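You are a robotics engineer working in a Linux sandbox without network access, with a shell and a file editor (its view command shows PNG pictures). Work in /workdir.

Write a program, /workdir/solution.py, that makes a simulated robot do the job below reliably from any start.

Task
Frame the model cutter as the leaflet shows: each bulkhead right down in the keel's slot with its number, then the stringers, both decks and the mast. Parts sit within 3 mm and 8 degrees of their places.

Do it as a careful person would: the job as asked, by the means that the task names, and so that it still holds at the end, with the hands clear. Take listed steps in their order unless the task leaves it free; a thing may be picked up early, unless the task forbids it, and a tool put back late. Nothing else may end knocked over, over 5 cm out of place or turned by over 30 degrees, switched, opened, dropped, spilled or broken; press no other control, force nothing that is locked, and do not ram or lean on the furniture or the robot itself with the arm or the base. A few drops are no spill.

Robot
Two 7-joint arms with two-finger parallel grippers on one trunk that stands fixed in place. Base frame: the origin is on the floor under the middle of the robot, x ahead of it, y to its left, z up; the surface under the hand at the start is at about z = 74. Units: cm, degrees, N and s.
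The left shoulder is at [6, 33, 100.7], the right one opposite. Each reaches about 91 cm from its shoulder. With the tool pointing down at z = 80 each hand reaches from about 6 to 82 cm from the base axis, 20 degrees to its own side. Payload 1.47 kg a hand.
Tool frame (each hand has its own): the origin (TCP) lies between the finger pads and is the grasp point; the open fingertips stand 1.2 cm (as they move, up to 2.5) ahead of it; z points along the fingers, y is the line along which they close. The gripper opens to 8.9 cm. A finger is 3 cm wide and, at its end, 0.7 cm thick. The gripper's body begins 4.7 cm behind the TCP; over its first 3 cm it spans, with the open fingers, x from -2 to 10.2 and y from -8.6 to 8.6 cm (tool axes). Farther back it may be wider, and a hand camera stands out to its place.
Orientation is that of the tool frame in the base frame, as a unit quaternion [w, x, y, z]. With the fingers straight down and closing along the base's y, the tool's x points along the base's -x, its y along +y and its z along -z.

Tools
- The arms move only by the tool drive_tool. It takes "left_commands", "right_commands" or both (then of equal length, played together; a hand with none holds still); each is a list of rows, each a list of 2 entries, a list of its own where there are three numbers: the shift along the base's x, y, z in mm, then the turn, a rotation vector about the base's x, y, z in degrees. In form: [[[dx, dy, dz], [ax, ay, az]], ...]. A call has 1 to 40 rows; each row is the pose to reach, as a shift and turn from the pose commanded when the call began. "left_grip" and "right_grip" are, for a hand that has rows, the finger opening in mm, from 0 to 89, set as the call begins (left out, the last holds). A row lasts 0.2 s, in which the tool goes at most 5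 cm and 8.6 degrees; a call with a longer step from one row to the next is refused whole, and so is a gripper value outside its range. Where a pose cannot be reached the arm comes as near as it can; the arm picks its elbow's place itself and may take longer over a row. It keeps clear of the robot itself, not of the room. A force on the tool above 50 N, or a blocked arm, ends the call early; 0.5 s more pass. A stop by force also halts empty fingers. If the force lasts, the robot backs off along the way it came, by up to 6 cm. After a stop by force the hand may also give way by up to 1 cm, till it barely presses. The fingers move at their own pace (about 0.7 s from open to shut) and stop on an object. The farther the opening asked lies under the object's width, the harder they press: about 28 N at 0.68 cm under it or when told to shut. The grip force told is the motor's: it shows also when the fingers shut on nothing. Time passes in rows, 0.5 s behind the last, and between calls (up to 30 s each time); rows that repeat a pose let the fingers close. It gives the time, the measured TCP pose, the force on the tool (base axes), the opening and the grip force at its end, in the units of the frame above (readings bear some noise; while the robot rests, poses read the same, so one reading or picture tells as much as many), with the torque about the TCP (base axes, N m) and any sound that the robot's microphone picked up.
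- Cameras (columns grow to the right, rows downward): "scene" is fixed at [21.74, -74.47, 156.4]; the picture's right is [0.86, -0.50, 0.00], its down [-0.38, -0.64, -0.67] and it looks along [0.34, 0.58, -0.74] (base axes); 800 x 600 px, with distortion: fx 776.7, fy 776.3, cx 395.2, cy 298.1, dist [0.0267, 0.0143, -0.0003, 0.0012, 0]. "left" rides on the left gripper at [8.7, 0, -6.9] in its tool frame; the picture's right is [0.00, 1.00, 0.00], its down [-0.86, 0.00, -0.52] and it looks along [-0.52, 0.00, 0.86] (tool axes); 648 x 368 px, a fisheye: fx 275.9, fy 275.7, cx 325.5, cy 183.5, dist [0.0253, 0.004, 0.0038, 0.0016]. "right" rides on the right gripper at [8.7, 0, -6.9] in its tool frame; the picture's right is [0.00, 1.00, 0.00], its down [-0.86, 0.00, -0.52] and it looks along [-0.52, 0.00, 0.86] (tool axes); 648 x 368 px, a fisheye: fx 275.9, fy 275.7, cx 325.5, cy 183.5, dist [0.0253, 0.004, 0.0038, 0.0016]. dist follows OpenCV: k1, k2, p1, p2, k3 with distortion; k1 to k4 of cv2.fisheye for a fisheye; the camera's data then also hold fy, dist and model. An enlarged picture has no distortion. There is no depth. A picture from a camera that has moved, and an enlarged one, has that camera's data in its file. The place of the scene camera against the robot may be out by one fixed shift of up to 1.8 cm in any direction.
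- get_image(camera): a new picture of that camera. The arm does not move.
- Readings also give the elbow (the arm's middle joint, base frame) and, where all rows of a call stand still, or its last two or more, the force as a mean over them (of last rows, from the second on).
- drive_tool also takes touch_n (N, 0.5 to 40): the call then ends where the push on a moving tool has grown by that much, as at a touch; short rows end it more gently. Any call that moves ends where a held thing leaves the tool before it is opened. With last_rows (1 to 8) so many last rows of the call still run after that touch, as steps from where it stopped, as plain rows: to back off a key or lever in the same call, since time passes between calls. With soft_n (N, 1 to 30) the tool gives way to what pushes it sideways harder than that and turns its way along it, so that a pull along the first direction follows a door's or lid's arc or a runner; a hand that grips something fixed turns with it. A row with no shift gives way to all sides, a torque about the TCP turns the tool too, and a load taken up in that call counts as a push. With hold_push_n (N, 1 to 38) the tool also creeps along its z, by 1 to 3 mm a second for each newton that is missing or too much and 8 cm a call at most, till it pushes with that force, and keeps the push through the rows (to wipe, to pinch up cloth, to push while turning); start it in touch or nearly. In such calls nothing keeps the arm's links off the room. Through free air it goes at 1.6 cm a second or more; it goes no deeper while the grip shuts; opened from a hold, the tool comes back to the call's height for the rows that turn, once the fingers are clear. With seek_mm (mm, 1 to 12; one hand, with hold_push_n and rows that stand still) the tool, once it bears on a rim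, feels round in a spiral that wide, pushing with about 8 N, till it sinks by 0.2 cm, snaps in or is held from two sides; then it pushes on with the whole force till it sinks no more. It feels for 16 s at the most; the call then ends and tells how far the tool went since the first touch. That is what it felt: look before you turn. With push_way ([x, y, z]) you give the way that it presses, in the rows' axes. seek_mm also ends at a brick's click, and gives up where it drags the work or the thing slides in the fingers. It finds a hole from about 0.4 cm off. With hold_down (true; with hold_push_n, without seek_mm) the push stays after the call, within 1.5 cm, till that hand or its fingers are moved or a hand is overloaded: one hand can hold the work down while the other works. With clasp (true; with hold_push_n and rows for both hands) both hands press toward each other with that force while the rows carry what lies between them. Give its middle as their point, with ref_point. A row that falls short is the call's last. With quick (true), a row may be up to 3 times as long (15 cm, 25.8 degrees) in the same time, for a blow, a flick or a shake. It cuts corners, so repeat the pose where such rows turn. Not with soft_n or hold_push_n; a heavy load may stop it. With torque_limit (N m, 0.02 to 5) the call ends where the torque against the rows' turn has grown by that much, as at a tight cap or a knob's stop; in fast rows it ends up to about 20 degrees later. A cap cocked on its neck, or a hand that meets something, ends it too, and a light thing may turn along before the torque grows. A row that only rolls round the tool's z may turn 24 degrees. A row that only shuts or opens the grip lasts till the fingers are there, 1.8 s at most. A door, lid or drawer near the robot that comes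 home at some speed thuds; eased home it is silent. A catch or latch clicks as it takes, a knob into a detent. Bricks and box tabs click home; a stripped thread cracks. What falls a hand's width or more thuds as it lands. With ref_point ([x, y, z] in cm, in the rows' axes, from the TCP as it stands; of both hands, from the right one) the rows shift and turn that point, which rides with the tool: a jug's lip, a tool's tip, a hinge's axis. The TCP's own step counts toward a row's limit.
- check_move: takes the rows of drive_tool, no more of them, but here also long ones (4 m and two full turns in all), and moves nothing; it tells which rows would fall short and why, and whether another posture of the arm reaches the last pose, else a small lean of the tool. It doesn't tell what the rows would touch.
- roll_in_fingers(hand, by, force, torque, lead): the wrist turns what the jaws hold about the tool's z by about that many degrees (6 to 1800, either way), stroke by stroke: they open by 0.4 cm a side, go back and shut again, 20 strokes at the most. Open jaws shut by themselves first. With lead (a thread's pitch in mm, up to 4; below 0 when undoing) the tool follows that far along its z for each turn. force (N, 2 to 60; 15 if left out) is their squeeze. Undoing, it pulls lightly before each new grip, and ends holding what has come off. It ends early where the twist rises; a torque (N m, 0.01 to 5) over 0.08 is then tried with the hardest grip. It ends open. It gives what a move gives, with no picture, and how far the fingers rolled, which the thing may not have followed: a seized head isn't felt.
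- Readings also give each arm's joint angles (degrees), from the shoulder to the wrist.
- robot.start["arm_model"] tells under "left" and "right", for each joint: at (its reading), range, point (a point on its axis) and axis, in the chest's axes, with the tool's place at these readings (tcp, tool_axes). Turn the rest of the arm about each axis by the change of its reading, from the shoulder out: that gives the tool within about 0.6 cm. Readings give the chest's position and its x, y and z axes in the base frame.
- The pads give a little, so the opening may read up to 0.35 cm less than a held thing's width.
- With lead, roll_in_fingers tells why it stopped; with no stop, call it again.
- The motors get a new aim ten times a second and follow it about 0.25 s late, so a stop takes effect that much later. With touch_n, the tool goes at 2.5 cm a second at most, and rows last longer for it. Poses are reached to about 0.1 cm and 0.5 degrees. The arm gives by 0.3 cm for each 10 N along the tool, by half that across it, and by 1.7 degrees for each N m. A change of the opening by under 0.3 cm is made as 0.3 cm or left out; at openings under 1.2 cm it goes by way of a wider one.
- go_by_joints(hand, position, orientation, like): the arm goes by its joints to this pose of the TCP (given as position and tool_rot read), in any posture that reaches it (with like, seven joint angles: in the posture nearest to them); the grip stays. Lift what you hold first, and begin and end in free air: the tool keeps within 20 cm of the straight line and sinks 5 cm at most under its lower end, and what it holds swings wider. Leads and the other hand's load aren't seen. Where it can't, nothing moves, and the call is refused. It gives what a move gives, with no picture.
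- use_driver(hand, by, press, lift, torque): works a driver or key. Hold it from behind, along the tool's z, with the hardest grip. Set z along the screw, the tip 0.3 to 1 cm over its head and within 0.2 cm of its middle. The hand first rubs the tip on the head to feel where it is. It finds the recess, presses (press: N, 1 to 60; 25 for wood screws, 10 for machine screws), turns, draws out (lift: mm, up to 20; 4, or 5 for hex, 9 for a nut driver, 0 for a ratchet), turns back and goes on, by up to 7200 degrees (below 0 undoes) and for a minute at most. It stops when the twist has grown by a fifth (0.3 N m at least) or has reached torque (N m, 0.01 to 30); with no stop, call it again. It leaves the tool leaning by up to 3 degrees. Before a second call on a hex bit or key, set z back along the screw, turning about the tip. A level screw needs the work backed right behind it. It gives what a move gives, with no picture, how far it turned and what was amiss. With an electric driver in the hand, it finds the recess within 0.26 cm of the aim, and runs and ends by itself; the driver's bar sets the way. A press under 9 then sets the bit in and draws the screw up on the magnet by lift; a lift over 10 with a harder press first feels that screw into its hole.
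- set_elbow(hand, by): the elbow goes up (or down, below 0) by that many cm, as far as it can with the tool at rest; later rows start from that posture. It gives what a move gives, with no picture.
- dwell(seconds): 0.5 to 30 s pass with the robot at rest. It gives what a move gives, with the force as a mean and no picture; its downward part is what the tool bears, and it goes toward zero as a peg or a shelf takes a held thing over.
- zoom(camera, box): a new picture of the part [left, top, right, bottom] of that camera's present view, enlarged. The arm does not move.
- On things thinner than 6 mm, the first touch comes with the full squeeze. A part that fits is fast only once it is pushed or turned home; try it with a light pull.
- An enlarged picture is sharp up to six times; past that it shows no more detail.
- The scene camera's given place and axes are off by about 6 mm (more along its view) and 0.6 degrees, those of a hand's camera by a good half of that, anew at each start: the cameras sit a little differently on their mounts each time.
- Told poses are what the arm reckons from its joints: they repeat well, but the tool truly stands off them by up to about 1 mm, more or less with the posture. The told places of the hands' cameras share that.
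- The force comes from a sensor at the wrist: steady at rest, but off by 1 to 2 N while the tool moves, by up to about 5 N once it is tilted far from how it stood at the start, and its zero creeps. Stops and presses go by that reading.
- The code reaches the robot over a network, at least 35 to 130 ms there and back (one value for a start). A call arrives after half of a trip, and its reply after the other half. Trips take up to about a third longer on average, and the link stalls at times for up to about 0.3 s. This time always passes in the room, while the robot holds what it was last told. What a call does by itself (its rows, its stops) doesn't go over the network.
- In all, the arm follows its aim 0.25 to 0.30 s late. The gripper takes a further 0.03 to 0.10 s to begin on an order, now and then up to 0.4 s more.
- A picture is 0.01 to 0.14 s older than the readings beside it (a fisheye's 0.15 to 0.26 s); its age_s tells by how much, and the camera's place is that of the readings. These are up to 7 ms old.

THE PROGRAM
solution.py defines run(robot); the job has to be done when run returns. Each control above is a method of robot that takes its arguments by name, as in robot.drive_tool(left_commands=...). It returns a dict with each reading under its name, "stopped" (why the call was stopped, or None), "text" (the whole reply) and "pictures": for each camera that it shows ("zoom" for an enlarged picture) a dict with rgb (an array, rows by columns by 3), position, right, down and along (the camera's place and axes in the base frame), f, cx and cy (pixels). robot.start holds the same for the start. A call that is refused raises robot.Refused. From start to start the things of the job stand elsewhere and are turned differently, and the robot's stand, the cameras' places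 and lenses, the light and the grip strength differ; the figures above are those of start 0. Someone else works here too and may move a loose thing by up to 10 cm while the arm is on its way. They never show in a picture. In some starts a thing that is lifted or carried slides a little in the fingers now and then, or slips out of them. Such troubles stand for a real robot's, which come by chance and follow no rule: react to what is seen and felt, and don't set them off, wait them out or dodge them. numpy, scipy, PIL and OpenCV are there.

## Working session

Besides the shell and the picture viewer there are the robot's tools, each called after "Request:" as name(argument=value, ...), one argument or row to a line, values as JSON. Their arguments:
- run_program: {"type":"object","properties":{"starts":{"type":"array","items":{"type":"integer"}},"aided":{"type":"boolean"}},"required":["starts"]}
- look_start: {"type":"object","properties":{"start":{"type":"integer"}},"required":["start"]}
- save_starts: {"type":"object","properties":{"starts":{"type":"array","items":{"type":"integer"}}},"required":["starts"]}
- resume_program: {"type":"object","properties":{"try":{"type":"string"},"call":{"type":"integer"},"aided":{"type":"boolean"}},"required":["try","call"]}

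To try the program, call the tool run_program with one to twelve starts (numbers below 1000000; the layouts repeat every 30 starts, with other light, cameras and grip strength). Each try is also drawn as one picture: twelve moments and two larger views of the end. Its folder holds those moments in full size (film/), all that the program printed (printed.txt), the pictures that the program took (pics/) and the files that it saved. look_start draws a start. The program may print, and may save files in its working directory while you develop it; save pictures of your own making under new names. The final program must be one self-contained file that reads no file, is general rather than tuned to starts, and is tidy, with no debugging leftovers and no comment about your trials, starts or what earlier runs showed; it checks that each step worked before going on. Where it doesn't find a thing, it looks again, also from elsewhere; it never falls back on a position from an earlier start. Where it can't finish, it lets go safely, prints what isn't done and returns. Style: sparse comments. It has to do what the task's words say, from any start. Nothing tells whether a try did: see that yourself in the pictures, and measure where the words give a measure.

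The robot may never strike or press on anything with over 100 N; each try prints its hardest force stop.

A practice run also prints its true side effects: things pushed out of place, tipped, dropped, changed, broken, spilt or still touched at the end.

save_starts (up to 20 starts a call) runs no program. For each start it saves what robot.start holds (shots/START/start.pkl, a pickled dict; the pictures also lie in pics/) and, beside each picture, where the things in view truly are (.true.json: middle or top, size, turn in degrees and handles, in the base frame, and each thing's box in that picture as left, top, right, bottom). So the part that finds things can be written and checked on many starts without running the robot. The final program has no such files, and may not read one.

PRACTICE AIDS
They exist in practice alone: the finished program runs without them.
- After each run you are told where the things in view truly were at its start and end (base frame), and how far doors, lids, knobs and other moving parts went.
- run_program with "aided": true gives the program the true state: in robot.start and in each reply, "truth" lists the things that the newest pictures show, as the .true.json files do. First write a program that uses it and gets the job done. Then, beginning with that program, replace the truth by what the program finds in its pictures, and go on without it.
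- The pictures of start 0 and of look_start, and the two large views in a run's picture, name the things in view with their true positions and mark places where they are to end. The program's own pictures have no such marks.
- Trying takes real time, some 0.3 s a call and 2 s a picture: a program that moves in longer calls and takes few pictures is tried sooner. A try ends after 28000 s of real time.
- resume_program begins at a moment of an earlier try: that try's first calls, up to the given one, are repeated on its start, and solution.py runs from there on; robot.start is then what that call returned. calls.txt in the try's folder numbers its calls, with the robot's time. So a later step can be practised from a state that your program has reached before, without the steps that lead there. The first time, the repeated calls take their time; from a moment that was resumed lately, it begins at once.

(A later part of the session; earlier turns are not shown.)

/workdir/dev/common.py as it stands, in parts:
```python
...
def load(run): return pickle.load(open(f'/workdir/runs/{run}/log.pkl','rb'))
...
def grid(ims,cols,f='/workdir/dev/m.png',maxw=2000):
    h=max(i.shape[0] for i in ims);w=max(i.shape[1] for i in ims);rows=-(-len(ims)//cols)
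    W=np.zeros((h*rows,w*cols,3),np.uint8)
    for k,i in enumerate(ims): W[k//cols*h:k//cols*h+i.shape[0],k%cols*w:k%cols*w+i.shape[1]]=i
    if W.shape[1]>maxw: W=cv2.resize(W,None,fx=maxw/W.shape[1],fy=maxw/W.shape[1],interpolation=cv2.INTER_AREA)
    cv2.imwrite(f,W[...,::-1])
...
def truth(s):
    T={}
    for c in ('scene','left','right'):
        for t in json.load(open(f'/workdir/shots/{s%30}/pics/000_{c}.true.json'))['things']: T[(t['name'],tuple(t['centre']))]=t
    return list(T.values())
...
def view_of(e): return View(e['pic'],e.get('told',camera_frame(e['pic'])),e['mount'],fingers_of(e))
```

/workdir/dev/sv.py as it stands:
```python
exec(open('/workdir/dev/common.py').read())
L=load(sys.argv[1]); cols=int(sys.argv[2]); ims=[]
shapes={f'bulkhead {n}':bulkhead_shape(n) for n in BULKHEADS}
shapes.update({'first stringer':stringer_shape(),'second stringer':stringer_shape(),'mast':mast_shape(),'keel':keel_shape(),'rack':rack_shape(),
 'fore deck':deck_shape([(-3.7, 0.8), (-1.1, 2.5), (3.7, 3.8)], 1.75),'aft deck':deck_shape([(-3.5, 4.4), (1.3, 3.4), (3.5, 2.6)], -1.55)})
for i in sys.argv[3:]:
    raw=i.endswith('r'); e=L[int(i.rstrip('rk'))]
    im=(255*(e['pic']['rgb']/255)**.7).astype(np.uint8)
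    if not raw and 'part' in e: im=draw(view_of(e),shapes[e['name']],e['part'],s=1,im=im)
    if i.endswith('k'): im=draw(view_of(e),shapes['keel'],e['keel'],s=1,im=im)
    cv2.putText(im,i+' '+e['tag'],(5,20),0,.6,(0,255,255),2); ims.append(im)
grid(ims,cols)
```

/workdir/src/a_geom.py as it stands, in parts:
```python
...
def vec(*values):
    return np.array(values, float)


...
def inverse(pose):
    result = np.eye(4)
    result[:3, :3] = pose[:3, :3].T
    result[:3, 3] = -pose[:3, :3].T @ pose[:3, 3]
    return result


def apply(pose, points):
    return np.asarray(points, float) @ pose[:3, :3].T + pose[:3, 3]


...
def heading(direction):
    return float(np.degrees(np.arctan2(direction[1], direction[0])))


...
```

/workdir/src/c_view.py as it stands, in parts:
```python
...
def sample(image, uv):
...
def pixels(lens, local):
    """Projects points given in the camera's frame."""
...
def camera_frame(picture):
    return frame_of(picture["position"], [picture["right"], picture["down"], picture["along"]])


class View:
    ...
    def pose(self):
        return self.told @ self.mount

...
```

```bash
cd /workdir; sed -n 249,270p runs/021_start1/notes.txt | cut -c1-330; echo; sed -n 254,275p runs/021_start12/notes.txt | cut -c1-330; cat dev/why.py dev/common.py; python3 - <<'E'
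import pickle
L=pickle.load(open('runs/021_start12/log.pkl','rb'))
import numpy as np
np.set_printoptions(precision=2,suppress=True,linewidth=200)
for i in range(125,139):
    e=L[i]; print(i,e['tag'],e['hand'],round(e['time']),e['tool'][:3,3],e['other'][0][:3,3],None if e['points'] is None else np.mean(e['points'],0))
E
grep -n "13[78][0-9]\.\|139[0-9]\." runs/021_start12/calls.txt
```

```text
[119 1349] DROP mast lift [49.44 -34.44 92.97]
[119 1352] TROUBLE dropped for the test
[122 1369]   stand keel 0.98 1044 [0.05 0.02 -0 0.01 -0.01 -0.01]
[122 1369]   stand rack 0.98 1756 [-0.03 -0.03 -0.01 -0.03 -0.02 -0.08]
[122 1369]   identify mast True 0 False
[122 1369]   identify mast False 0.90 [50.78 -37.51 74.47 105 22.63 -96.79]
[125 1398]   stand keel 0.85 324 [-0 0.04 0.01 -0.02 0.01 -0.01]
[125 1398]   stand rack 0.97 988 [0.01 0.05 0.01 0.02 0.01 0.01]
[125 1398]   identify mast True 0.71 [50.81 -37.51 74.45 105.08 23.13 -96.96]
[125 1398]   identify mast False 0.74 [50.83 -37.53 74.51 105 19.59 -94.49]
[125 1398] PICK mast right 3.17 0.80 [2.48 -0 9.25 -166.3 -0 68.88] 45.00
[125 1414] short stopped in row 4 (right hand): the force on the tool passed its limit at 50 N (the readings are from after the stop); the commanded pose is now the measured one [5.28 0.72 -4.59 -1.34 -5.05 -0.93] [-43.1 -18.4 3 154.8 57.3 48.9 -119.5]
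[125 1414] TROUBLE the right arm did not get to its goal
[125 1414] PICK mast right 3.17 0.80 [2.48 -0 9.25 -166.3 -0 68.88] 45.00
[125 1418] short stopped in row 5 (right hand): the force on the tool passed its limit at 50 N (the readings are from after the stop); the commanded pose is now the measured one [5.16 0.77 -4.5 -1.66 -5.53 -1.02] [-41.3 -18.5 1.7 155.1 56.9 47.7 -119.1]
[125 1418] TROUBLE the right arm did not get to its goal
[125 1418] PICK mast right 3.17 0.80 [2.48 -0 9.25 -166.3 -0 68.88] 45.00
[125 1421] short stopped in row 5 (right hand): the force on the tool passed its limit at 50 N (the readings are from after the stop); the commanded pose is now the measured one [3.92 0.42 -3.32 -0.59 -6.01 -0.65] [-42.3 -15.7 3.1 155.3 58.5 46.8 -121.4]
[125 1421] TROUBLE the right arm did not get to its goal

[125 1289] DROP mast lift [40.97 -38.82 93.78]
[125 1292] TROUBLE dropped for the test
[128 1309]   stand keel 0.99 655 [-0.03 -0.03 -0.02 0.03 -0.02 0.22]
[128 1309]   stand rack 0.86 1342 [-0.02 -0.02 -0.01 0.04 -0.03 0.03]
[128 1309]   identify mast True 0 False
[128 1309]   identify mast False 0 False
[131 1338]   stand keel 0.98 1096 [0.03 0.06 0.01 0 -0.01 -0.13]
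[131 1338]   stand rack 0.96 1768 [0.02 0.04 0.01 -0.01 0.01 -0.08]
[131 1338]   identify mast True 0 False
[131 1338]   identify mast False 0 False
[134 1367]   stand keel 0.99 493 [-0.05 -0.07 -0.01 -0.02 0.05 0.04]
[134 1367]   stand rack 0.86 372 [-0.05 -0.03 -0 0.02 0.05 -0.12]
[134 1367]   identify mast True 0 False
[134 1367]   identify mast False 0.51 [32.35 -57.72 74.17 123.27 -0.64 -130.03]
[135 1385] short stopped (right hand): the force on the tool passed its limit at 78 N (the readings are from after the stop); the commanded pose is now the measured one [-6.4 -5.83 -0.47 0.94 0.82 -71.07] [-49.5 -18.5 -0.6 141 0.2 56.4 -1.3]
[135 1386] short stopped (right hand): the force on the tool passed its limit at 59 N (the readings are from after the stop); the commanded pose is now the measured one [-2.05 -4.7 -0.86 0.72 1.6 -26.76] [-52.2 -16.8 0.1 139 -0.2 56.1 16.2]
[135 1388] short stopped (right hand): the force on the tool passed its limit at 65 N (the readings are from after the stop); the commanded pose is now the measured one [-3.1 -2.59 -0.55 0.29 0.21 -16.08] [-60.7 -24.3 1.3 145.5 0.4 58.4 69.2]
[135 1397] short stopped (right hand): the force on the tool passed its limit at 66 N (the readings are from after the stop); the commanded pose is now the measured one [-8.37 -3.81 -1.72 -0.04 -0.12 -71.98] [-59.4 -24.8 1.1 143.8 0.7 61 84.2]
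[136 1403]   stand keel 0.00 0 [-0 0 0.02 -0 -0.02 0]
[136 1403]   stand rack 0.00 0 [0 -0 0.02 0.03 0.03 0]
[136 1403]   identify mast True 0 False
[136 1403]   identify mast False 0 False
exec(open('/workdir/dev/mock.py').read())
def world_at(run,idx):
    L=load(run); e=L[idx]; b=world(int(run.split('start')[1])%30)
    hold={'keel':b.keel,'rack':b.rack,'left':b.left,'right':b.right,None:None}
    a=hold[e['hand']]; set_pose(a,e['tool'],opening=e['opening']); set_pose(b.other(a),e['other'][0],opening=e['other'][1])
    for t in [b.keel,b.rack]+b.parts:
        if t.name in e['world']: p,h=e['world'][t.name]; t.put(p,hold[h])
        else: t.holder=t.offset=None
    return b
def why(b,part):
    plan=Plan(b,part); from collections import Counter; C=Counter(); best=[]
    for g in part.grips:
        pose=part.pose@g.tool
        if tilt(pose)>62: C['tilt']+=1; continue
        bx=closing_boxes(g.width,GAPE); p=pose@shift(z=-.25)
        c=clearance(bx,p,plan.points); z=apply(p,box_corners(bx))[:,2].min()-TABLE
        best.append((min(c,z),g.cost,g.width,tilt(pose),c,z))
        if z<.1: C['table']+=1
        elif c<.1: C['clear']+=1
        elif not plan.free(hand_boxes(8.9),pose@shift(z=-HOVER),.5,3): C['hover']+=1
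        elif not any(plan.can_take(a,g) for a in b.arms): C['reach']+=1
        else: C['ok']+=1
    print(part.name,dict(C)); print(np.array(sorted(best,reverse=True)[:5]))
if __name__=='__main__' and len(sys.argv)==1:
  for idx,n,p in ((48,2,[44.98,-13.57,76.53,-66.8,-73.65,73.54]),(55,3,[61.83,-12.68,81.3,-0.48,126.87,-127.27]),(62,4,[49.41,-14.63,76.75,-72.94,-12.57,43.13])):
    b=world_at('017_start6',idx); part=b.bulkheads[n-1]; part.put(twist(np.array(p))); print(part.pose[:3]); why(b,part)
import pickle,sys,os,time,glob
for f in sorted(glob.glob('/workdir/src/[a-z]_*.py')): exec(compile(open(f).read(),f,'exec'))
np.set_printoptions(precision=3,suppress=True,linewidth=170)
def load(run): return pickle.load(open(f'/workdir/runs/{run}/log.pkl','rb'))
def draw(view,shape,pose,others=None,s=1.5,im=None,crop=None):
    if im is None: im=cv2.resize((255*(view.rgb/255)**.7).astype(np.uint8),None,fx=s,fy=s,interpolation=cv2.INTER_CUBIC)
    e,uv,n=view.trace(shape,pose,others); off,w=view.snap(uv,n,2)
    for p,o,ww in zip(uv,off,w):
        c=(0,255,0) if abs(o)<1 and ww>.3 else (255,0,0)
        cv2.circle(im,tuple((((p+.5)*s-.5)*16).astype(int)),12,c,-1,cv2.LINE_AA,4)
    return im
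def grid(ims,cols,f='/workdir/dev/m.png',maxw=2000):
    h=max(i.shape[0] for i in ims);w=max(i.shape[1] for i in ims);rows=-(-len(ims)//cols)
    W=np.zeros((h*rows,w*cols,3),np.uint8)
    for k,i in enumerate(ims): W[k//cols*h:k//cols*h+i.shape[0],k%cols*w:k%cols*w+i.shape[1]]=i
    if W.shape[1]>maxw: W=cv2.resize(W,None,fx=maxw/W.shape[1],fy=maxw/W.shape[1],interpolation=cv2.INTER_AREA)
    cv2.imwrite(f,W[...,::-1])
def ortho(view,frame,ra,rb,s=60):
    ga=np.arange(ra[0],ra[1],1/s); gb=np.arange(rb[1],rb[0],-1/s)
    P=np.stack(np.broadcast_arrays(ga[None],gb[:,None],0.),-1)
    uv=view.project(apply(frame,P)).astype(np.float32)
    return cv2.remap(view.rgb,uv,None,cv2.INTER_CUBIC),view.covers(uv,1)
def ruled(im,ra,rb,s,step=1.):
    im=(255*(np.clip(im,0,255)/255.)**.7).astype(np.uint8); ov=im.copy()
    for x in np.arange(np.ceil(ra[0]),ra[1],step):
        a=int(round((x-ra[0])*s)); cv2.line(ov,(a,0),(a,im.shape[0]),(0,255,255),1)
        for i in (im,ov): cv2.putText(i,f'{x:g}',(a+2,12),0,.4,(255,255,0))
    for y in np.arange(np.ceil(rb[0]),rb[1],step):
        a=int(round((rb[1]-y)*s)); cv2.line(ov,(0,a),(im.shape[1],a),(0,255,255),1)
        for i in (im,ov): cv2.putText(i,f'{y:g}',(2,a-2),0,.4,(255,255,0))
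    return cv2.addWeighted(im,.7,ov,.3,0)
def shape_fit(views,poses,build,q,keys,reach=2,rounds=2,verbose=True):
    """Refines the parameters of a shape, the views and poses held fixed."""
    q=dict(q)
    for _ in range(rounds):
        s=build(q); counts=[]
        orig=Shape._edge
        def rec(self,a,b,f,g,w=1):
            r=orig(self,a,b,f,g,w); counts.append(len(r)); return r
        Shape._edge=rec; s=build(q); Shape._edge=orig
        def again(qq):
            it=iter(counts)
            def fixed(self,a,b,f,g,w=1):
                n=next(it); rows=np.empty((n,4,3)); rows[:,0]=a+(np.arange(n)[:,None]+.5)/n*(b-a); rows[:,1:]=unit(b-a),f,g; return rows
            Shape._edge=fixed; r=build(qq); Shape._edge=orig; return r.edges[:,0]
        P0=s.edges[:,0]; D=np.stack([(again({**q,k:q[k]+1e-3})-P0)/1e-3 for k in keys],-1)
        idx={tuple(r.ravel().round(6)):i for i,r in enumerate(s.edges)}
        F=[]
        for v,T in zip(views,poses):
            e,uv,n=v.trace(s,T); off,w=v.snap(uv,n,reach)
            F.append((np.array([idx[tuple(r.ravel().round(6))] for r in e],int),n,(uv*n).sum(1)+off,w))
        def res(x):
            P=P0+D@x
            return np.concatenate([(v.project(apply(T,P[i]))*n).sum(1)-t for v,T,(i,n,t,w) in zip(views,poses,F)]),np.concatenate([f[3] for f in F])
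        x=solve(res,np.zeros(len(keys)),np.full(len(keys),.3),reach/2)
        for k,d in zip(keys,x): q[k]+=d
    if verbose: print({k:round(float(q[k]),3) for k in keys})
    return q
def calib(views,shape,pose,mount,reaches=(12,8,4,2),prior=None):
    prior=vec(2,2,.01,.01,.01,3, .5,.5,.5,.6,.6,.6) if prior is None else prior
    x=np.zeros(12); m0=mount.copy()
    for reach in reaches:
        mount[:]=m0@twist(x[6:]); F=[pairs(v,shape,pose@twist(x[:6]),None,reach) for v in views]
        def res(x):
            mount[:]=m0@twist(x[6:]); T=pose@twist(x[:6])
            return np.concatenate([(v.project(apply(T,p))*n).sum(1)-t for v,(p,n,t,w) in zip(views,F)]),np.concatenate([f[3] for f in F])
        x=solve(res,x,prior,reach/2)
    mount[:]=m0@twist(x[6:])
    return pose@twist(x[:6])
def show(T): return np.r_[T[:3,3],rotvec(T)]
import json
def truth(s):
    T={}
    for c in ('scene','left','right'):
        for t in json.load(open(f'/workdir/shots/{s%30}/pics/000_{c}.true.json'))['things']: T[(t['name'],tuple(t['centre']))]=t
    return list(T.values())
def fingers_of(e):
    f=Shape()
    for low,high in hand_boxes(e['opening'])[2:]: f.block(rectangle(low[0]-.1,high[0]+.1,low[1]-.06,high[1]+.06),low[2],high[2]+.1)
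    return Shape().add(f,e['tool'])
def view_of(e): return View(e['pic'],e.get('told',camera_frame(e['pic'])),e['mount'],fingers_of(e))
125 locate right 1277 [ 40.98 -38.45  94.55] [ 37.98  44.03 107.98] [ 40.99 -38.5   85.88]
126 views_round right 1298 [ 47.92 -38.8   95.7 ] [ 37.98  44.03 107.98] [ 40.96 -38.82  77.  ]
127 views_round right 1302 [ 37.52 -44.88  95.67] [ 37.98  44.03 107.98] [ 40.96 -38.82  77.  ]
128 views_round right 1309 [ 37.43 -32.79  95.69] [ 37.98  44.03 107.98] [ 40.96 -38.82  77.  ]
129 views_round right 1327 [ 51.94 -31.95  95.67] [ 37.98  44.03 107.98] [ 45. -32.  77.]
130 views_round right 1332 [ 41.57 -38.03  95.74] [ 37.98  44.03 107.98] [ 45. -32.  77.]
131 views_round right 1338 [ 41.44 -25.99  95.73] [ 37.98  44.03 107.98] [ 45. -32.  77.]
132 views_round right 1356 [ 51.98 -47.97  95.74] [ 37.98  44.02 107.98] [ 45. -48.  77.]
133 views_round right 1360 [ 41.51 -54.11  95.73] [ 37.98  44.03 107.98] [ 45. -48.  77.]
134 views_round right 1367 [ 41.47 -41.96  95.69] [ 37.98  44.03 107.98] [ 45. -48.  77.]
135 views_round right 1382 [ 31.81 -57.7   93.31] [ 37.98  44.03 107.98] [ 24.86 -57.76  74.57]
136 views_round right 1403 [ 24.26 -50.81  93.34] [ 37.97  44.01 107.99] [ 24.86 -57.76  74.57]
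137 views_round right 1417 [ 37.02 -31.96  95.74] [ 37.97  44.01 107.99] [ 30. -32.  77.]
138 views_round right 1421 [ 26.56 -38.02  95.74] [ 37.97  44.01 107.99] [ 30. -32.  77.]
615:615 1381.2 s go_by_joints
616:616 1382.5 s drive_tool
617:617 1382.7 s zoom
618:618 1384.7 s go_by_joints
619:619 1386.1 s go_by_joints
620:620 1388.2 s go_by_joints
621:621 1395.0 s drive_tool
622:622 1396.6 s go_by_joints
```

```bash
cd /workdir; ls runs/021_start12 runs/021_start12/film | head -40; python3 dev/sv.py 021_start12 3 134 135 136; python3 - <<'E'
import pickle,numpy as np
np.set_printoptions(precision=2,suppress=True,linewidth=200)
s=pickle.load(open('shots/0/start.pkl','rb'))
print(s['arm_model']['right'])
E
```

```text
runs/021_start12:
calls.txt
film
film.png
log.pkl
notes.txt
pics
printed.txt
solution.py

runs/021_start12/film:
00_0s.png
01_55s.png
02_111s.png
03_186s.png
04_296s.png
05_483s.png
06_674s.png
07_875s.png
08_1078s.png
09_1354s.png
10_1670s.png
11_1982s.png
{'at': [59.22, -26.12, -21.61, 120.66, -9.41, 83.92, -139.35], 'range': [[-175.0, 175.0], [-116.0, 118.0], [-175.0, 175.0], [-3.0, 181.0], [-175.0, 175.0], [-95.0, 178.0], [-175.0, 175.0]], 'point': [[6.0, -33.0, 0.0], [6.0, -33.0, 0.0], [-0.6, -44.08, 26.31], [3.3, -41.31, 28.46], [30.58, -19.56, 32.44], [30.58, -19.56, 32.44], [36.35, -14.61, 22.74]], 'axis': [[0.0, 0.0, 1.0], [-0.8591, 0.5118, 0.0], [-0.2253, -0.3783, 0.8978], [-0.6296, 0.7598, 0.1621], [0.7545, 0.6477, -0.1057], [-0.6514, 0.7587, -0.0004], [0.0004, -0.0002, -1.0]], 'slides': [False, False, False, False, False, False, False], 'tcp': [36.36, -14.61, 7.76], 'tool_axes': [[-1.0, 0.0001, -0.0004], [0.0001, 1.0, -0.0002], [0.0004, -0.0002, -1.0]]}
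```

View /workdir/dev/m.png

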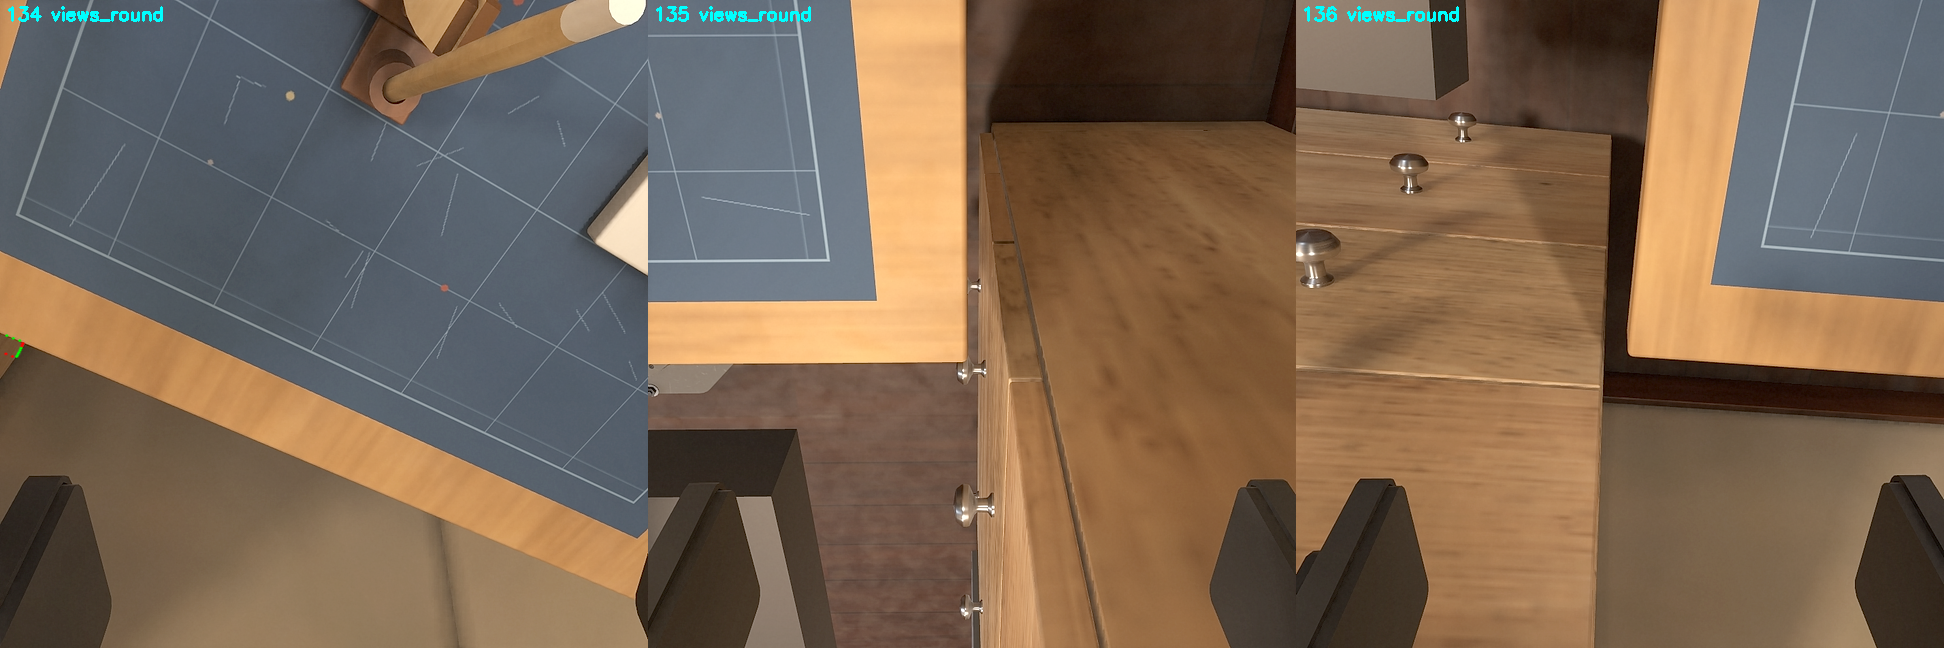

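View /workdir/runs/021_start12/film/09_1354s.png

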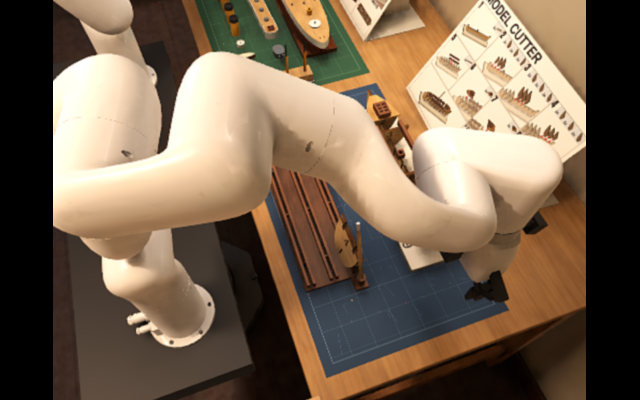

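```bash
cd /workdir; python3 - <<'E'
import cv2,numpy as np
ims=[cv2.resize(cv2.imread(f'shots/{s}/pics/000_scene.png'),(330,248)) for s in range(30)]
for s,i in enumerate(ims): cv2.putText(i,str(s),(5,20),0,.7,(0,255,255),2)
cv2.imwrite('dev/m.png',np.vstack([np.hstack(ims[k*6:k*6+6]) for k in range(5)]))
E
```

```text
(no output)
```

View /workdir/dev/m.png

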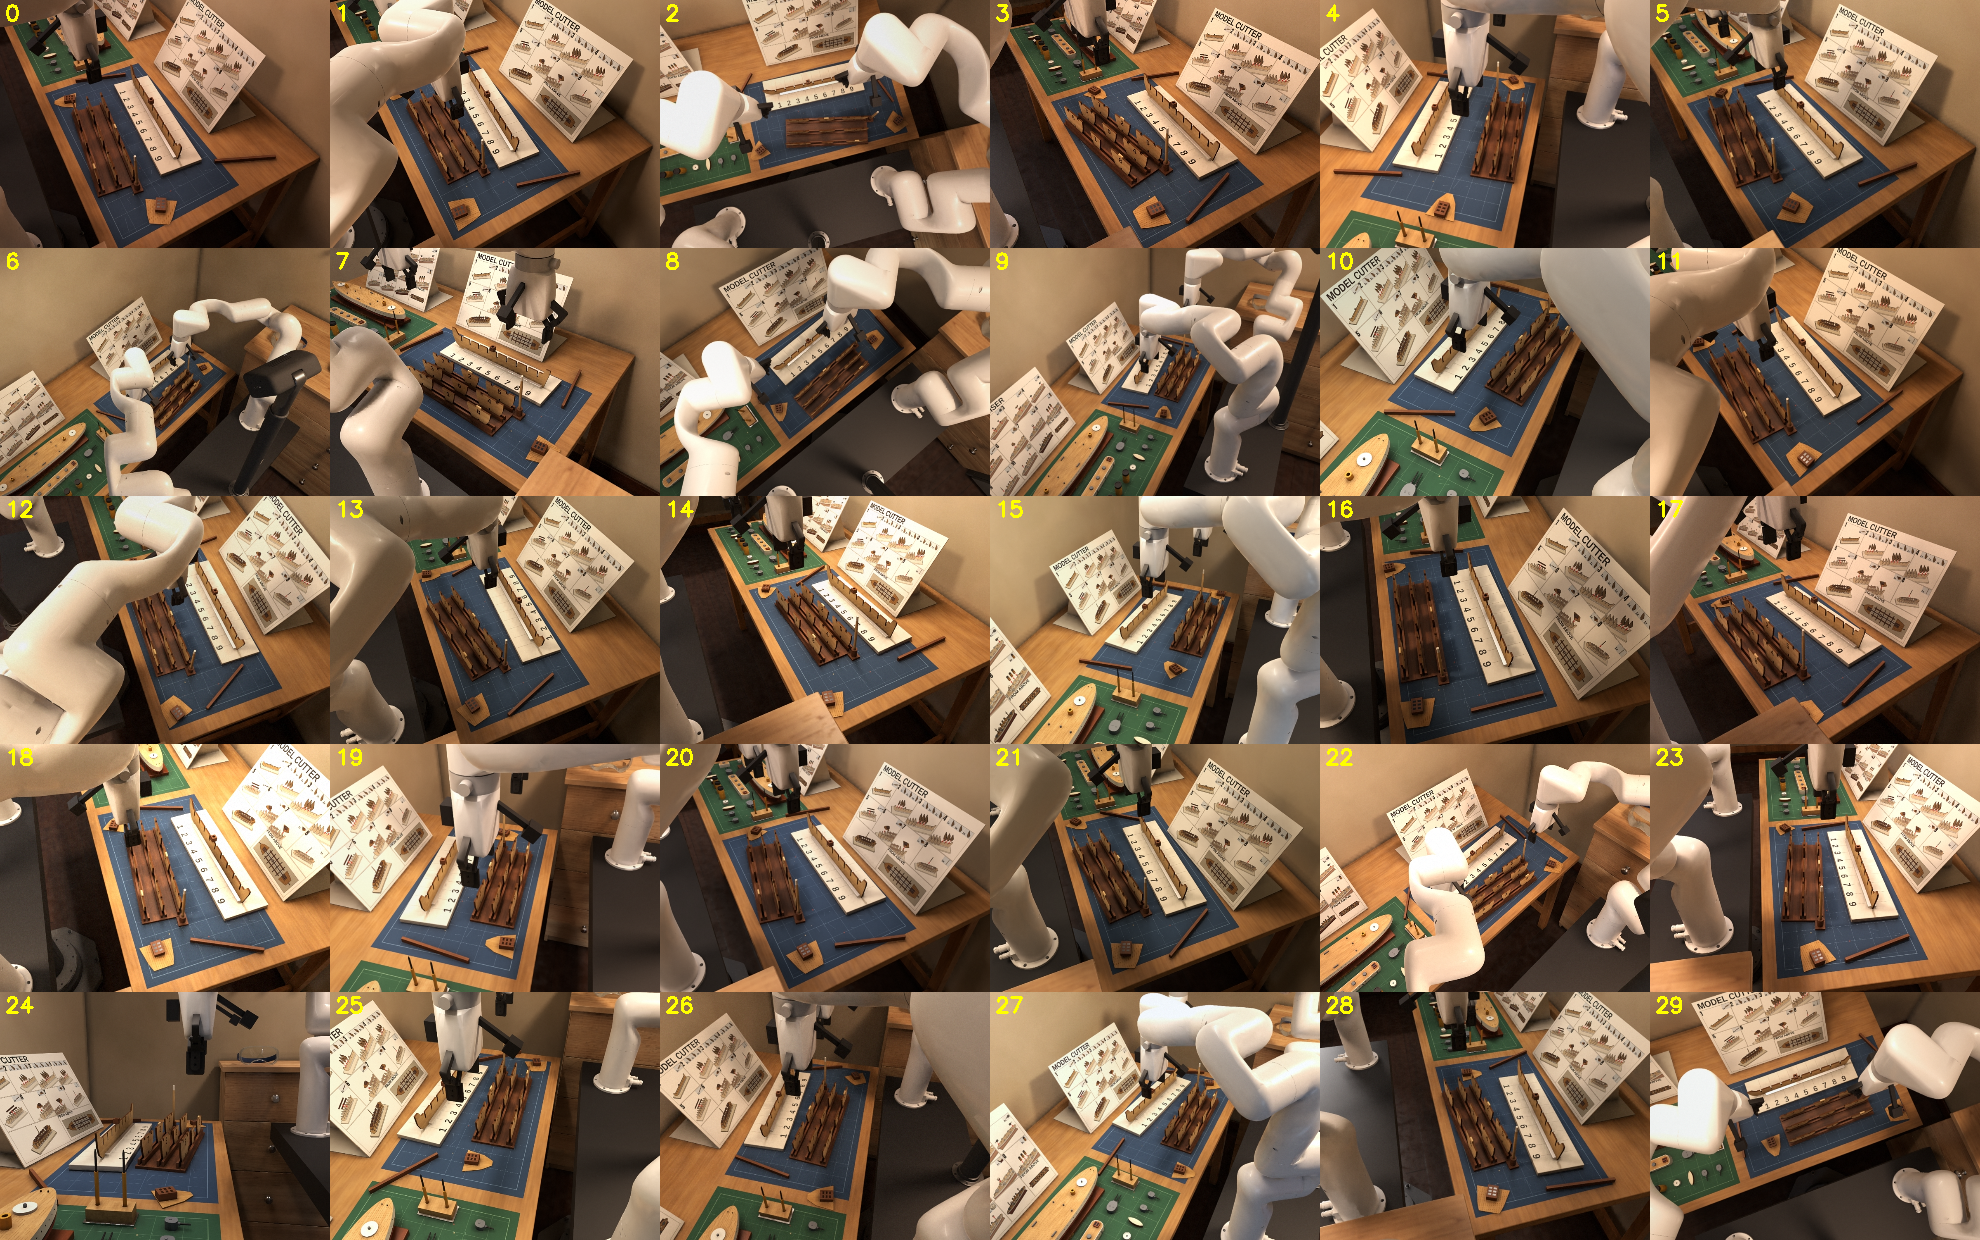

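```bash
cd /workdir; python3 - <<'E'
exec(open('dev/common.py').read())
from collections import defaultdict
N=defaultdict(list)
for s in range(30):
    for t in truth(s): N[t['name']].append((s,t['centre'],t.get('size'),t.get('yaw',t.get('turn'))))
for k,v in N.items():
    c=np.array([x[1] for x in v]); print(k,len(v),c.min(0),c.max(0),v[0][2])
L=load('021_start12')
def ray(e,u,v):
    V=view_of(e); p=V.picture; d=V.pose[:3,:3]@vec((u-p['cx'])/p['f'],(v-p['cy'])/p['f'],1); return V.pose[:3,3],d
def onz(e,u,v,z):
    o,d=ray(e,u,v); return o+d*(z-o[2])/d[2]
def tri(a,b):
    (o,d),(p,e)=a,b; t=np.linalg.lstsq(np.c_[d,-e],p-o,rcond=None)[0]; return o+t[0]*d,p+t[1]*e
print('table corner',onz(L[135],967-648,362,74),onz(L[136],1628-1296,355,74),onz(L[135],0,363,74),onz(L[135],967-648,0,74))
print('knob',tri(ray(L[135],965-648,505),ray(L[136],1316-1296,243)))
print('drawer corner',tri(ray(L[135],1012-648,380),ray(L[136],1597-1296,387)))
print('foot',onz(L[135],992-648,124,0),onz(L[136],1610-1296,135,0))
E
```

```text
cutter keel 30 [ 50.  -22.2  78.6] [70.  -8.3 78.6] [43.0, 13.6, 9.2]
number one bulkhead 30 [ 25.9 -20.8  77.6] [46.4 -4.1 77.6] [4.8, 0.5, 5.6]
number two bulkhead 30 [ 35.5 -21.   78.1] [56.  -5.6 78.1] [7.2, 0.5, 6.7]
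number three bulkhead 30 [29.8 -9.1 78. ] [50.9  6.8 78. ] [9.0, 0.5, 6.4]
number four bulkhead 30 [ 29.8 -32.7  78. ] [ 51.7 -16.5  78. ] [10.0, 0.5, 6.4]
number five bulkhead 30 [ 34.5 -32.8  78. ] [ 56.5 -17.2  78. ] [10.6, 0.5, 6.4]
number six bulkhead 30 [25. -9. 78.] [46.1  7.6 78. ] [10.3, 0.5, 6.4]
number seven bulkhead 30 [34.6 -9.2 77.9] [55.7  6.1 77.9] [9.6, 0.5, 6.3]
number eight bulkhead 30 [ 25.1 -32.6  78.1] [ 46.9 -15.7  78.1] [8.4, 0.5, 6.6]
number nine bulkhead 30 [ 30.7 -20.9  77.5] [51.2 -4.8 77.5] [6.6, 0.5, 5.5]
stringer 60 [ 33.4 -49.4  74.7] [77.  22.1 74.7] [19.0, 0.8, 1.4]
pointed fore deck 30 [26.5  4.6 74.9] [52.2 22.3 74.9] [7.4, 7.6, 1.8]
blunt aft deck 30 [ 27.  -52.3  74.9] [ 48.4 -35.8  74.9] [7.0, 8.8, 1.8]
wooden mast 30 [ 33.  -40.   82.3] [ 56.8 -24.3  82.3] [0.8, 0.8, 15.0]
bulkhead rack 8 [ 35.9 -20.9  75.7] [ 51.2 -10.8  75.7] [37.9, 12.4, 3.4]
mast 22 [39.4 19.8 80.5] [54.4 29.8 80.5] [0.7, 0.7, 12.2]
table corner [ 24.912 -57.439  74.   ] [ 24.846 -57.338  74.   ] [ 24.913 -41.573  74.   ] [ 40.403 -57.447  74.   ]
knob (array([  5.209, -57.322,  63.428]), array([  5.393, -57.102,  63.252]))
drawer corner (array([ 23.441, -59.781,  73.364]), array([ 23.449, -59.772,  73.358]))
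foot [ 23.582 -61.666   0.   ] [ 23.443 -61.045   0.   ]
```

```bash
cd /workdir; cat > dev/mat.py <<'E'
exec(open('dev/common.py').read())
from scipy.optimize import minimize
def proj(p,P):
    l=apply(inverse(camera_frame(p)),P); uv=pixels(p,l); h,w=p['rgb'].shape[:2]
    return uv,(l[...,2]>1)&(uv[...,0]>2)&(uv[...,0]<w-2)&(uv[...,1]>2)&(uv[...,1]<h-2)
xs=np.arange(10,100,.25); ys=np.arange(-75,35,.25); G=np.stack(np.broadcast_arrays(xs[:,None],ys[None],74.),-1)
ims=[];R=[]
for s in range(30):
    S=pickle.load(open(f'shots/{s}/start.pkl','rb')); M=np.zeros(G.shape[:2],np.uint8)
    for c,p in S['pictures'].items():
        uv,ok=proj(p,G); rgb=sample(cv2.blur(p['rgb'].astype(np.float32),(3,3)),uv)
        M|=ok&(rgb[...,2]>1.08*rgb[...,1])&(rgb[...,2]>1.2*rgb[...,0])&(rgb[...,2]>25)
    M=cv2.morphologyEx(M,cv2.MORPH_OPEN,np.ones((5,5),np.uint8)); M2=cv2.dilate(M,np.ones((15,15),np.uint8))
    n,lab,st,_=cv2.connectedComponentsWithStats(M2); keep=np.isin(lab,[k for k in range(1,n) if st[k,4]>1500])&(M>0)
    i,j=np.nonzero(keep); box=cv2.boxPoints(cv2.minAreaRect(np.float32(np.c_[xs[i],ys[j]])))
    c=box[np.argmin(box.sum(1))]; d=box[np.argmin(box[:,0]-box[:,1])]; e=box[np.argmax(box[:,0]-box[:,1])]
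    T=truth(s); k=[t['centre'] for t in T if t['name']=='cutter keel'][0]; r=[t['centre'] for t in T if t['name']=='number nine bulkhead'][0]
    a=[t['centre'] for t in T if 'aft' in t['name']][0]
    print(s,c.round(1),round(heading(d-c)-90,1),round(float(np.linalg.norm(d-c)),1),round(float(np.linalg.norm(e-c)),1),'keel',(k[:2]-c).round(1),'rack',(r[:2]-c).round(1),'aft',(a[:2]-c).round(1))
E
python3 dev/mat.py
```

```text
0 [ 27.9 -42.2] -0.3 66.5 38.3 keel [28.6 32.9] rack [ 9.5 31.4] aft [14.3  2.7]
1 [ 33.2 -48. ] 0.0 64.8 39.5 keel [29.2 32.5] rack [11.5 32.3] aft [6.1 5.2]
2 [ 23.9 -48.4] -0.3 65.1 37.0 keel [29.3 34.7] rack [ 8.3 34. ] aft [4.5 4.2]
3 [ 33.3 -53. ] 0.4 65.8 39.7 keel [30.6 30.8] rack [ 9.6 34.5] aft [7.2 6.9]
4 [ 29. -50.] 0.0 66.0 39.8 keel [28.  33.4] rack [ 6.1 35.1] aft [7.2 4.6]
5 [ 26.5 -44.2] 0.0 67.8 39.8 keel [29.5 33.4] rack [ 9.6 39.4] aft [10.8  8.5]
6 [ 33.5 -48. ] 0.0 64.5 36.8 keel [28.3 32.2] rack [ 8.6 34.3] aft [11.   5.1]
7 [ 28.5 -52.8] 0.0 65.5 39.5 keel [29.3 31.2] rack [11.1 31.8] aft [9.1 0.5]
8 [ 22.8 -48. ] 0.0 64.5 38.5 keel [28.  31.5] rack [ 8.9 35.3] aft [12.5  7.2]
9 [ 28.2 -42.7] 0.0 64.0 39.0 keel [29.4 30. ] rack [11.5 32. ] aft [8.5 3. ]
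10 [ 28.8 -45.2] 0.0 66.8 39.8 keel [28.2 35.4] rack [ 7.1 33.8] aft [10.6  5.8]
11 [ 33.  -42.9] 0.3 65.3 37.6 keel [28.8 30.7] rack [ 7.  32.1] aft [7.4 4.3]
12 [ 27.5 -53.2] 0.0 65.7 38.7 keel [31.2 34.6] rack [ 9.1 33.8] aft [4.2 5.1]
13 [ 28.8 -43.7] 0.6 64.9 38.4 keel [28.9 35.4] rack [ 7.7 32.7] aft [2.7 5.5]
14 [ 38.5 -42.7] 0.0 69.5 41.0 keel [30.8 33.5] rack [12.7 33.3] aft [3.7 2.7]
15 [ 27.9 -44.7] -0.4 66.1 37.9 keel [29.3 32.5] rack [ 8.  29.8] aft [6.6 1.9]
16 [ 22.5 -48.2] 0.0 65.8 38.5 keel [29.1 31.6] rack [ 8.2 33.6] aft [4.5 7. ]
17 [ 33.8 -43.2] 0.0 68.2 38.8 keel [28.2 31.6] rack [ 6.  33.2] aft [4.5 3.9]
18 [ 38.2 -43.2] 0.0 67.0 40.5 keel [31.8 32.4] rack [11.4 33.8] aft [5.5 7. ]
19 [ 32.8 -44.5] 0.0 65.5 38.0 keel [29.6 35.2] rack [10.4 34.4] aft [15.6  6.2]
20 [ 28.3 -48. ] 0.5 66.3 39.5 keel [30.2 33.7] rack [ 9.3 36.9] aft [7.4 5.1]
21 [ 23.2 -48.8] 0.0 66.5 38.0 keel [26.8 32.8] rack [ 7.9 33.4] aft [4.9 4.2]
22 [ 38.5 -54.8] 0.0 66.2 38.8 keel [27.8 33.4] rack [ 9.2 38. ] aft [ 1.1 10. ]
23 [ 23.2 -48.5] 0.0 66.2 38.2 keel [28.8 35.3] rack [10.5 33.4] aft [9.9 5.5]
24 [ 37.7 -46.7] 0.0 68.0 39.2 keel [28.9 34.5] rack [11.7 36.3] aft [8.2 8. ]
25 [ 28.8 -48.2] 0.0 69.5 38.5 keel [30.4 37.4] rack [11.  37.6] aft [ 4.6 10. ]
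26 [ 23.5 -48.5] 0.0 65.0 38.5 keel [31. 32.] rack [13.4 38.2] aft [5. 8.]
27 [ 28.5 -44. ] 0.0 66.0 38.0 keel [28.4 30.4] rack [ 9.2 34.8] aft [9.8 6. ]
28 [ 33.2 -42.5] 0.0 68.2 39.5 keel [27.2 27.9] rack [ 7.5 30.5] aft [5.1 3. ]
29 [ 28.5 -43.7] 0.0 66.0 38.2 keel [29.1 34.7] rack [12.6 30.2] aft [4.7 4.3]
```

```bash
cd /workdir; cat > /tmp/a.py <<'E'
exec(open('dev/common.py').read())
C={24:(37.7,-46.7),19:(32.8,-44.5),22:(38.5,-54.8),14:(38.5,-42.7),9:(28.2,-42.7),25:(28.8,-48.2)}
ims=[]
for s,c in C.items():
    p=pickle.load(open(f'shots/{s}/start.pkl','rb'))['pictures']['scene']; im=(255*(p['rgb']/255)**.7).astype(np.uint8).copy()
    c=np.array(c)+(-4,-6.6)
    f=lambda P: tuple(pixels(p,apply(inverse(camera_frame(p)),P)).round().astype(int).tolist())
    for z in (74,90,95,100):
        for d in ((-30,0),(0,-30)): cv2.line(im,f(vec(*c,z)),f(vec(*(c+d),z)),(0,255,0) if z!=90 else (255,0,255),1)
    ims.append(im)
grid(ims,3)
E
python3 /tmp/a.py
```

```text
(no output)
```

View /workdir/dev/m.png

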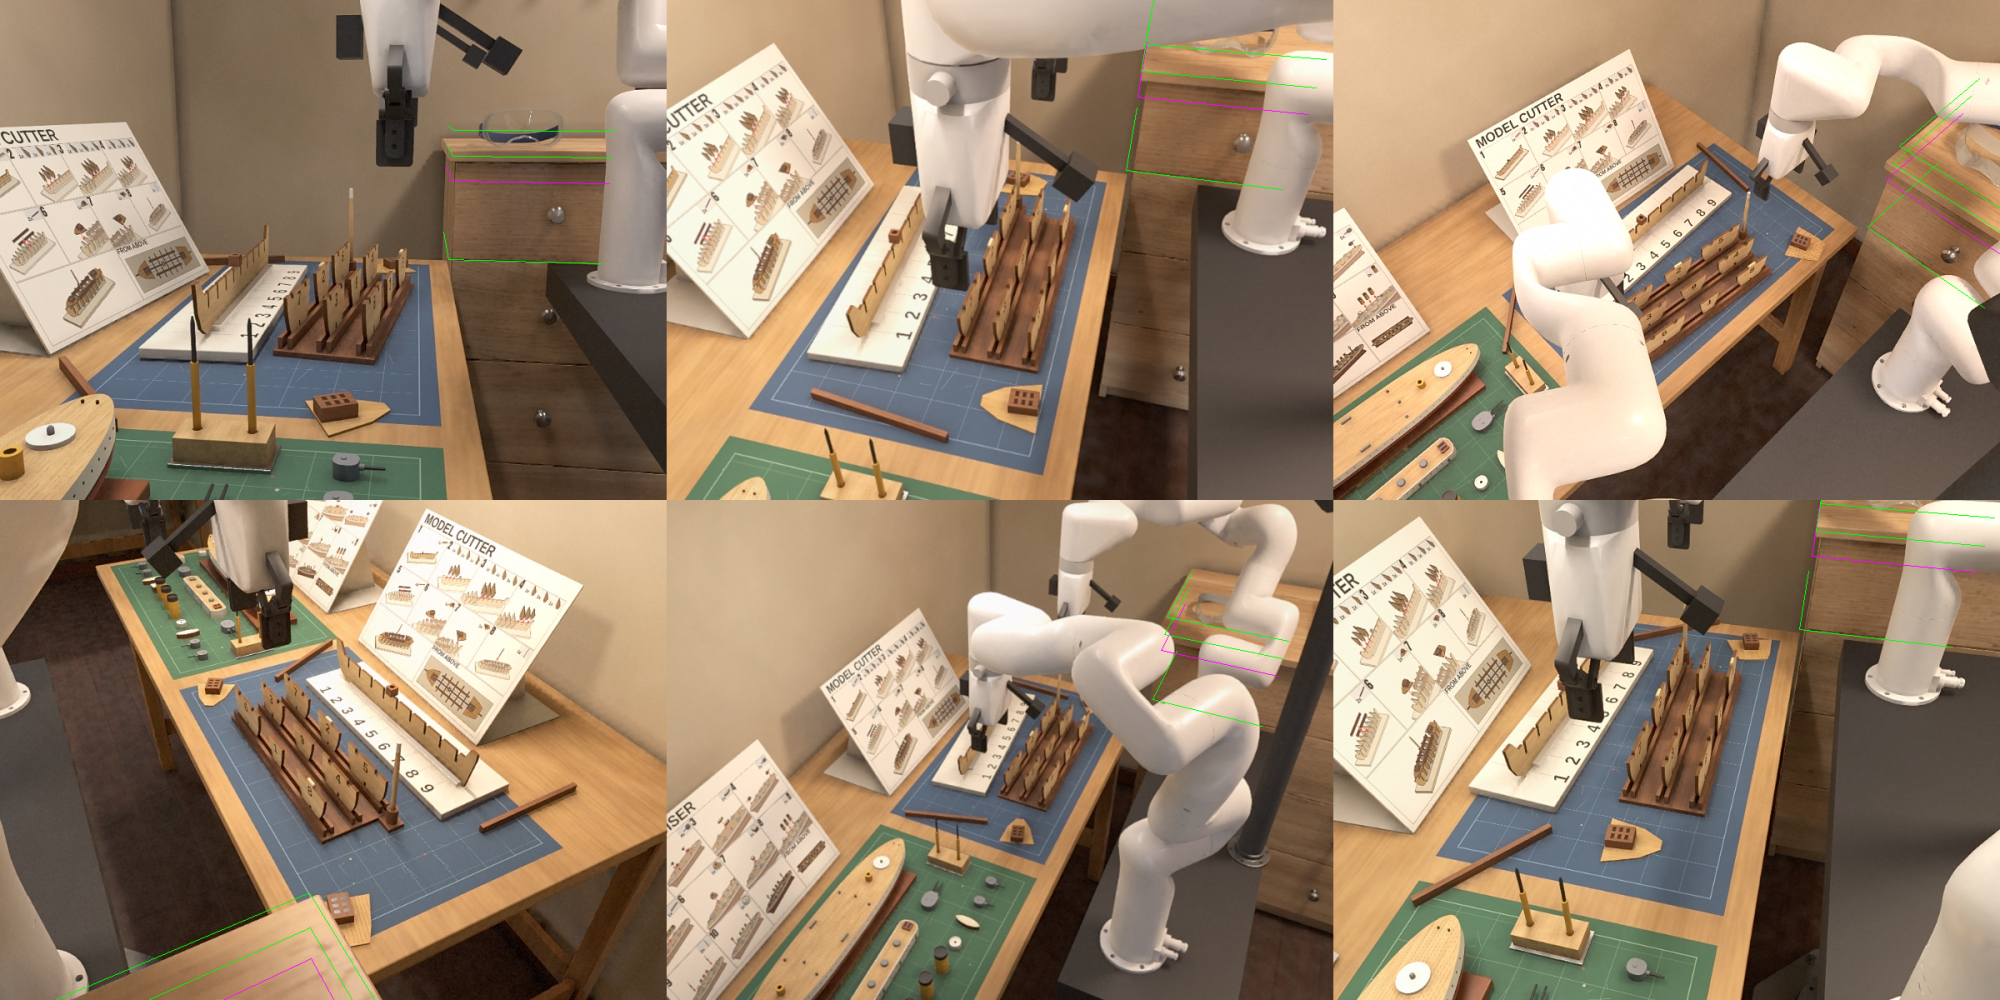

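```bash
cd /workdir; sed -n 43,75p runs/021_start1/notes.txt | cut -c1-200; echo; grep -n "DROP bulk" runs/021_start{19,25,27,9}/notes.txt
```

```text
[24 177] DROP bulkhead 2 lift [49.69 -15.42 86.83]
[24 179] TROUBLE dropped for the test
[27 197]   stand keel 0.96 2345 [0.07 0.06 -0.04 0.06 -0.04 0.11]
[27 197]   stand rack 0.78 6449 [-0.02 -0.02 -0 -0.03 -0.02 -0.28]
[27 197]   identify bulkhead 2 True 0.11 [63.8 -3.59 83.33 0.07 -1.49 -5.65]
[27 197]   identify bulkhead 2 False 0.88 [44.92 -14.21 80.33 15.45 -28.94 -90.3]
[27 197] PICK bulkhead 2 left 3.82 7.20 [0 1.34 1.75 97.52 97.52 -45.48] 22.74
[28 238] locate bulkhead 2 0.95 [0.03 0.02 0.02 0.11 -0.08 0.01]
[28 246] grasp None 7.20 4.56 [-0.01 -0.04 0.03 0.02 -0.16 -0.14] [-0.3 1.3 2.3]
[31 272]   stand keel 0.83 1705 [-0.02 -0.03 0.04 -0.03 0.09 0.03]
[31 272]   stand rack 0.75 7318 [0.03 0.01 -0 0.04 0.02 -0]
[31 272]   identify bulkhead 2 True 0.89 [45.02 -15.41 80.22 23.58 -22.76 -86.05]
[31 272] TROUBLE the bulkhead 2 was not as it had been
[31 272] PICK bulkhead 2 right 3.82 7.20 [0 1.34 1.75 97.52 -97.52 45.48] 20.31
[32 284] locate bulkhead 2 0.85 [0.05 0.01 0.01 -0.02 0.01 0.11]
[32 294] grasp None 7.20 4.61 [-0.04 -0.03 0.02 0.13 0.16 -0.15] [-0.2 -0.1 2.6]
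[35 317]   stand keel 0.97 1726 [0.02 0.04 -0.03 0.03 -0.07 -0]
[35 317]   stand rack 0.82 7378 [-0.01 0.01 0.01 -0.04 -0.02 -0.01]
[35 317]   identify bulkhead 2 True 0.56 [45.18 -14.35 79.98 17.38 -33.56 -82.81]
[35 317]   identify bulkhead 2 False 0.86 [45.13 -14.08 80.04 13.94 -37.52 -82.65]
[35 317] TROUBLE the bulkhead 2 was not as it had been
[35 317] PICK bulkhead 2 right 4.18 7.35 [-0.12 1.3 -1.33 90.55 116.4 -75.98] 19.88
[36 353] locate bulkhead 2 0.92 [0.03 0.01 -0 -0.04 0.01 -0.01]
[36 361] grasp None 7.35 7.32 [0.01 0.04 -0.08 0.11 0.01 -0.22] [0.3 -0.2 0]
[36 364] PASS bulkhead 2 0.00 0.50 [-1.94 -0 -3.22 109.58 0 142.8] [42.1 2.6 98.6 64.21 -0 -97.38]
[37 375] held bulkhead 2 0.92 [-0 0.01 -0.04 -0.07 -0.09 0.04]
[38 382] locate bulkhead 2 0.90 [0.01 -0.03 -0.03 0.18 0 0.05]
[38 390] grasp None 0.50 0.52 [-0.01 0.02 -0.11 -0.14 -0.05 0.02] [-0.5 0.4 -0.8]
[38 395] PASS bulkhead 2 2.05 0.50 [2.6 0 -0.14 0 -180 0] [44.32 1.82 92.81 31.82 46.72 -87.86]
[39 406] held bulkhead 2 0.90 [0.04 -0.01 0.02 0.02 -0.44 -0.02]
[40 411] locate bulkhead 2 0.90 [0.01 -0.02 0 0 -0 -0.21]
[40 420] grasp None 0.50 0.48 [-0.05 -0 -0.05 -0.04 -0.03 0.05] [-0.3 -0.2 0]
[41 434] held bulkhead 2 0.62 [0.01 0.02 0.1 -0 -0.07 0.05]

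runs/021_start19/notes.txt:45:[26 178] DROP bulkhead 2 lift [48.38 -10.37 88.94]
runs/021_start25/notes.txt:95:[42 424] DROP bulkhead 6 lift [34.72 0.89 88.8]
runs/021_start27/notes.txt:45:[24 136] DROP bulkhead 1 lift [32.97 -9.54 86.14]
runs/021_start9/notes.txt:66:[32 246] DROP bulkhead 3 lift [39.61 0.77 88.22]
```

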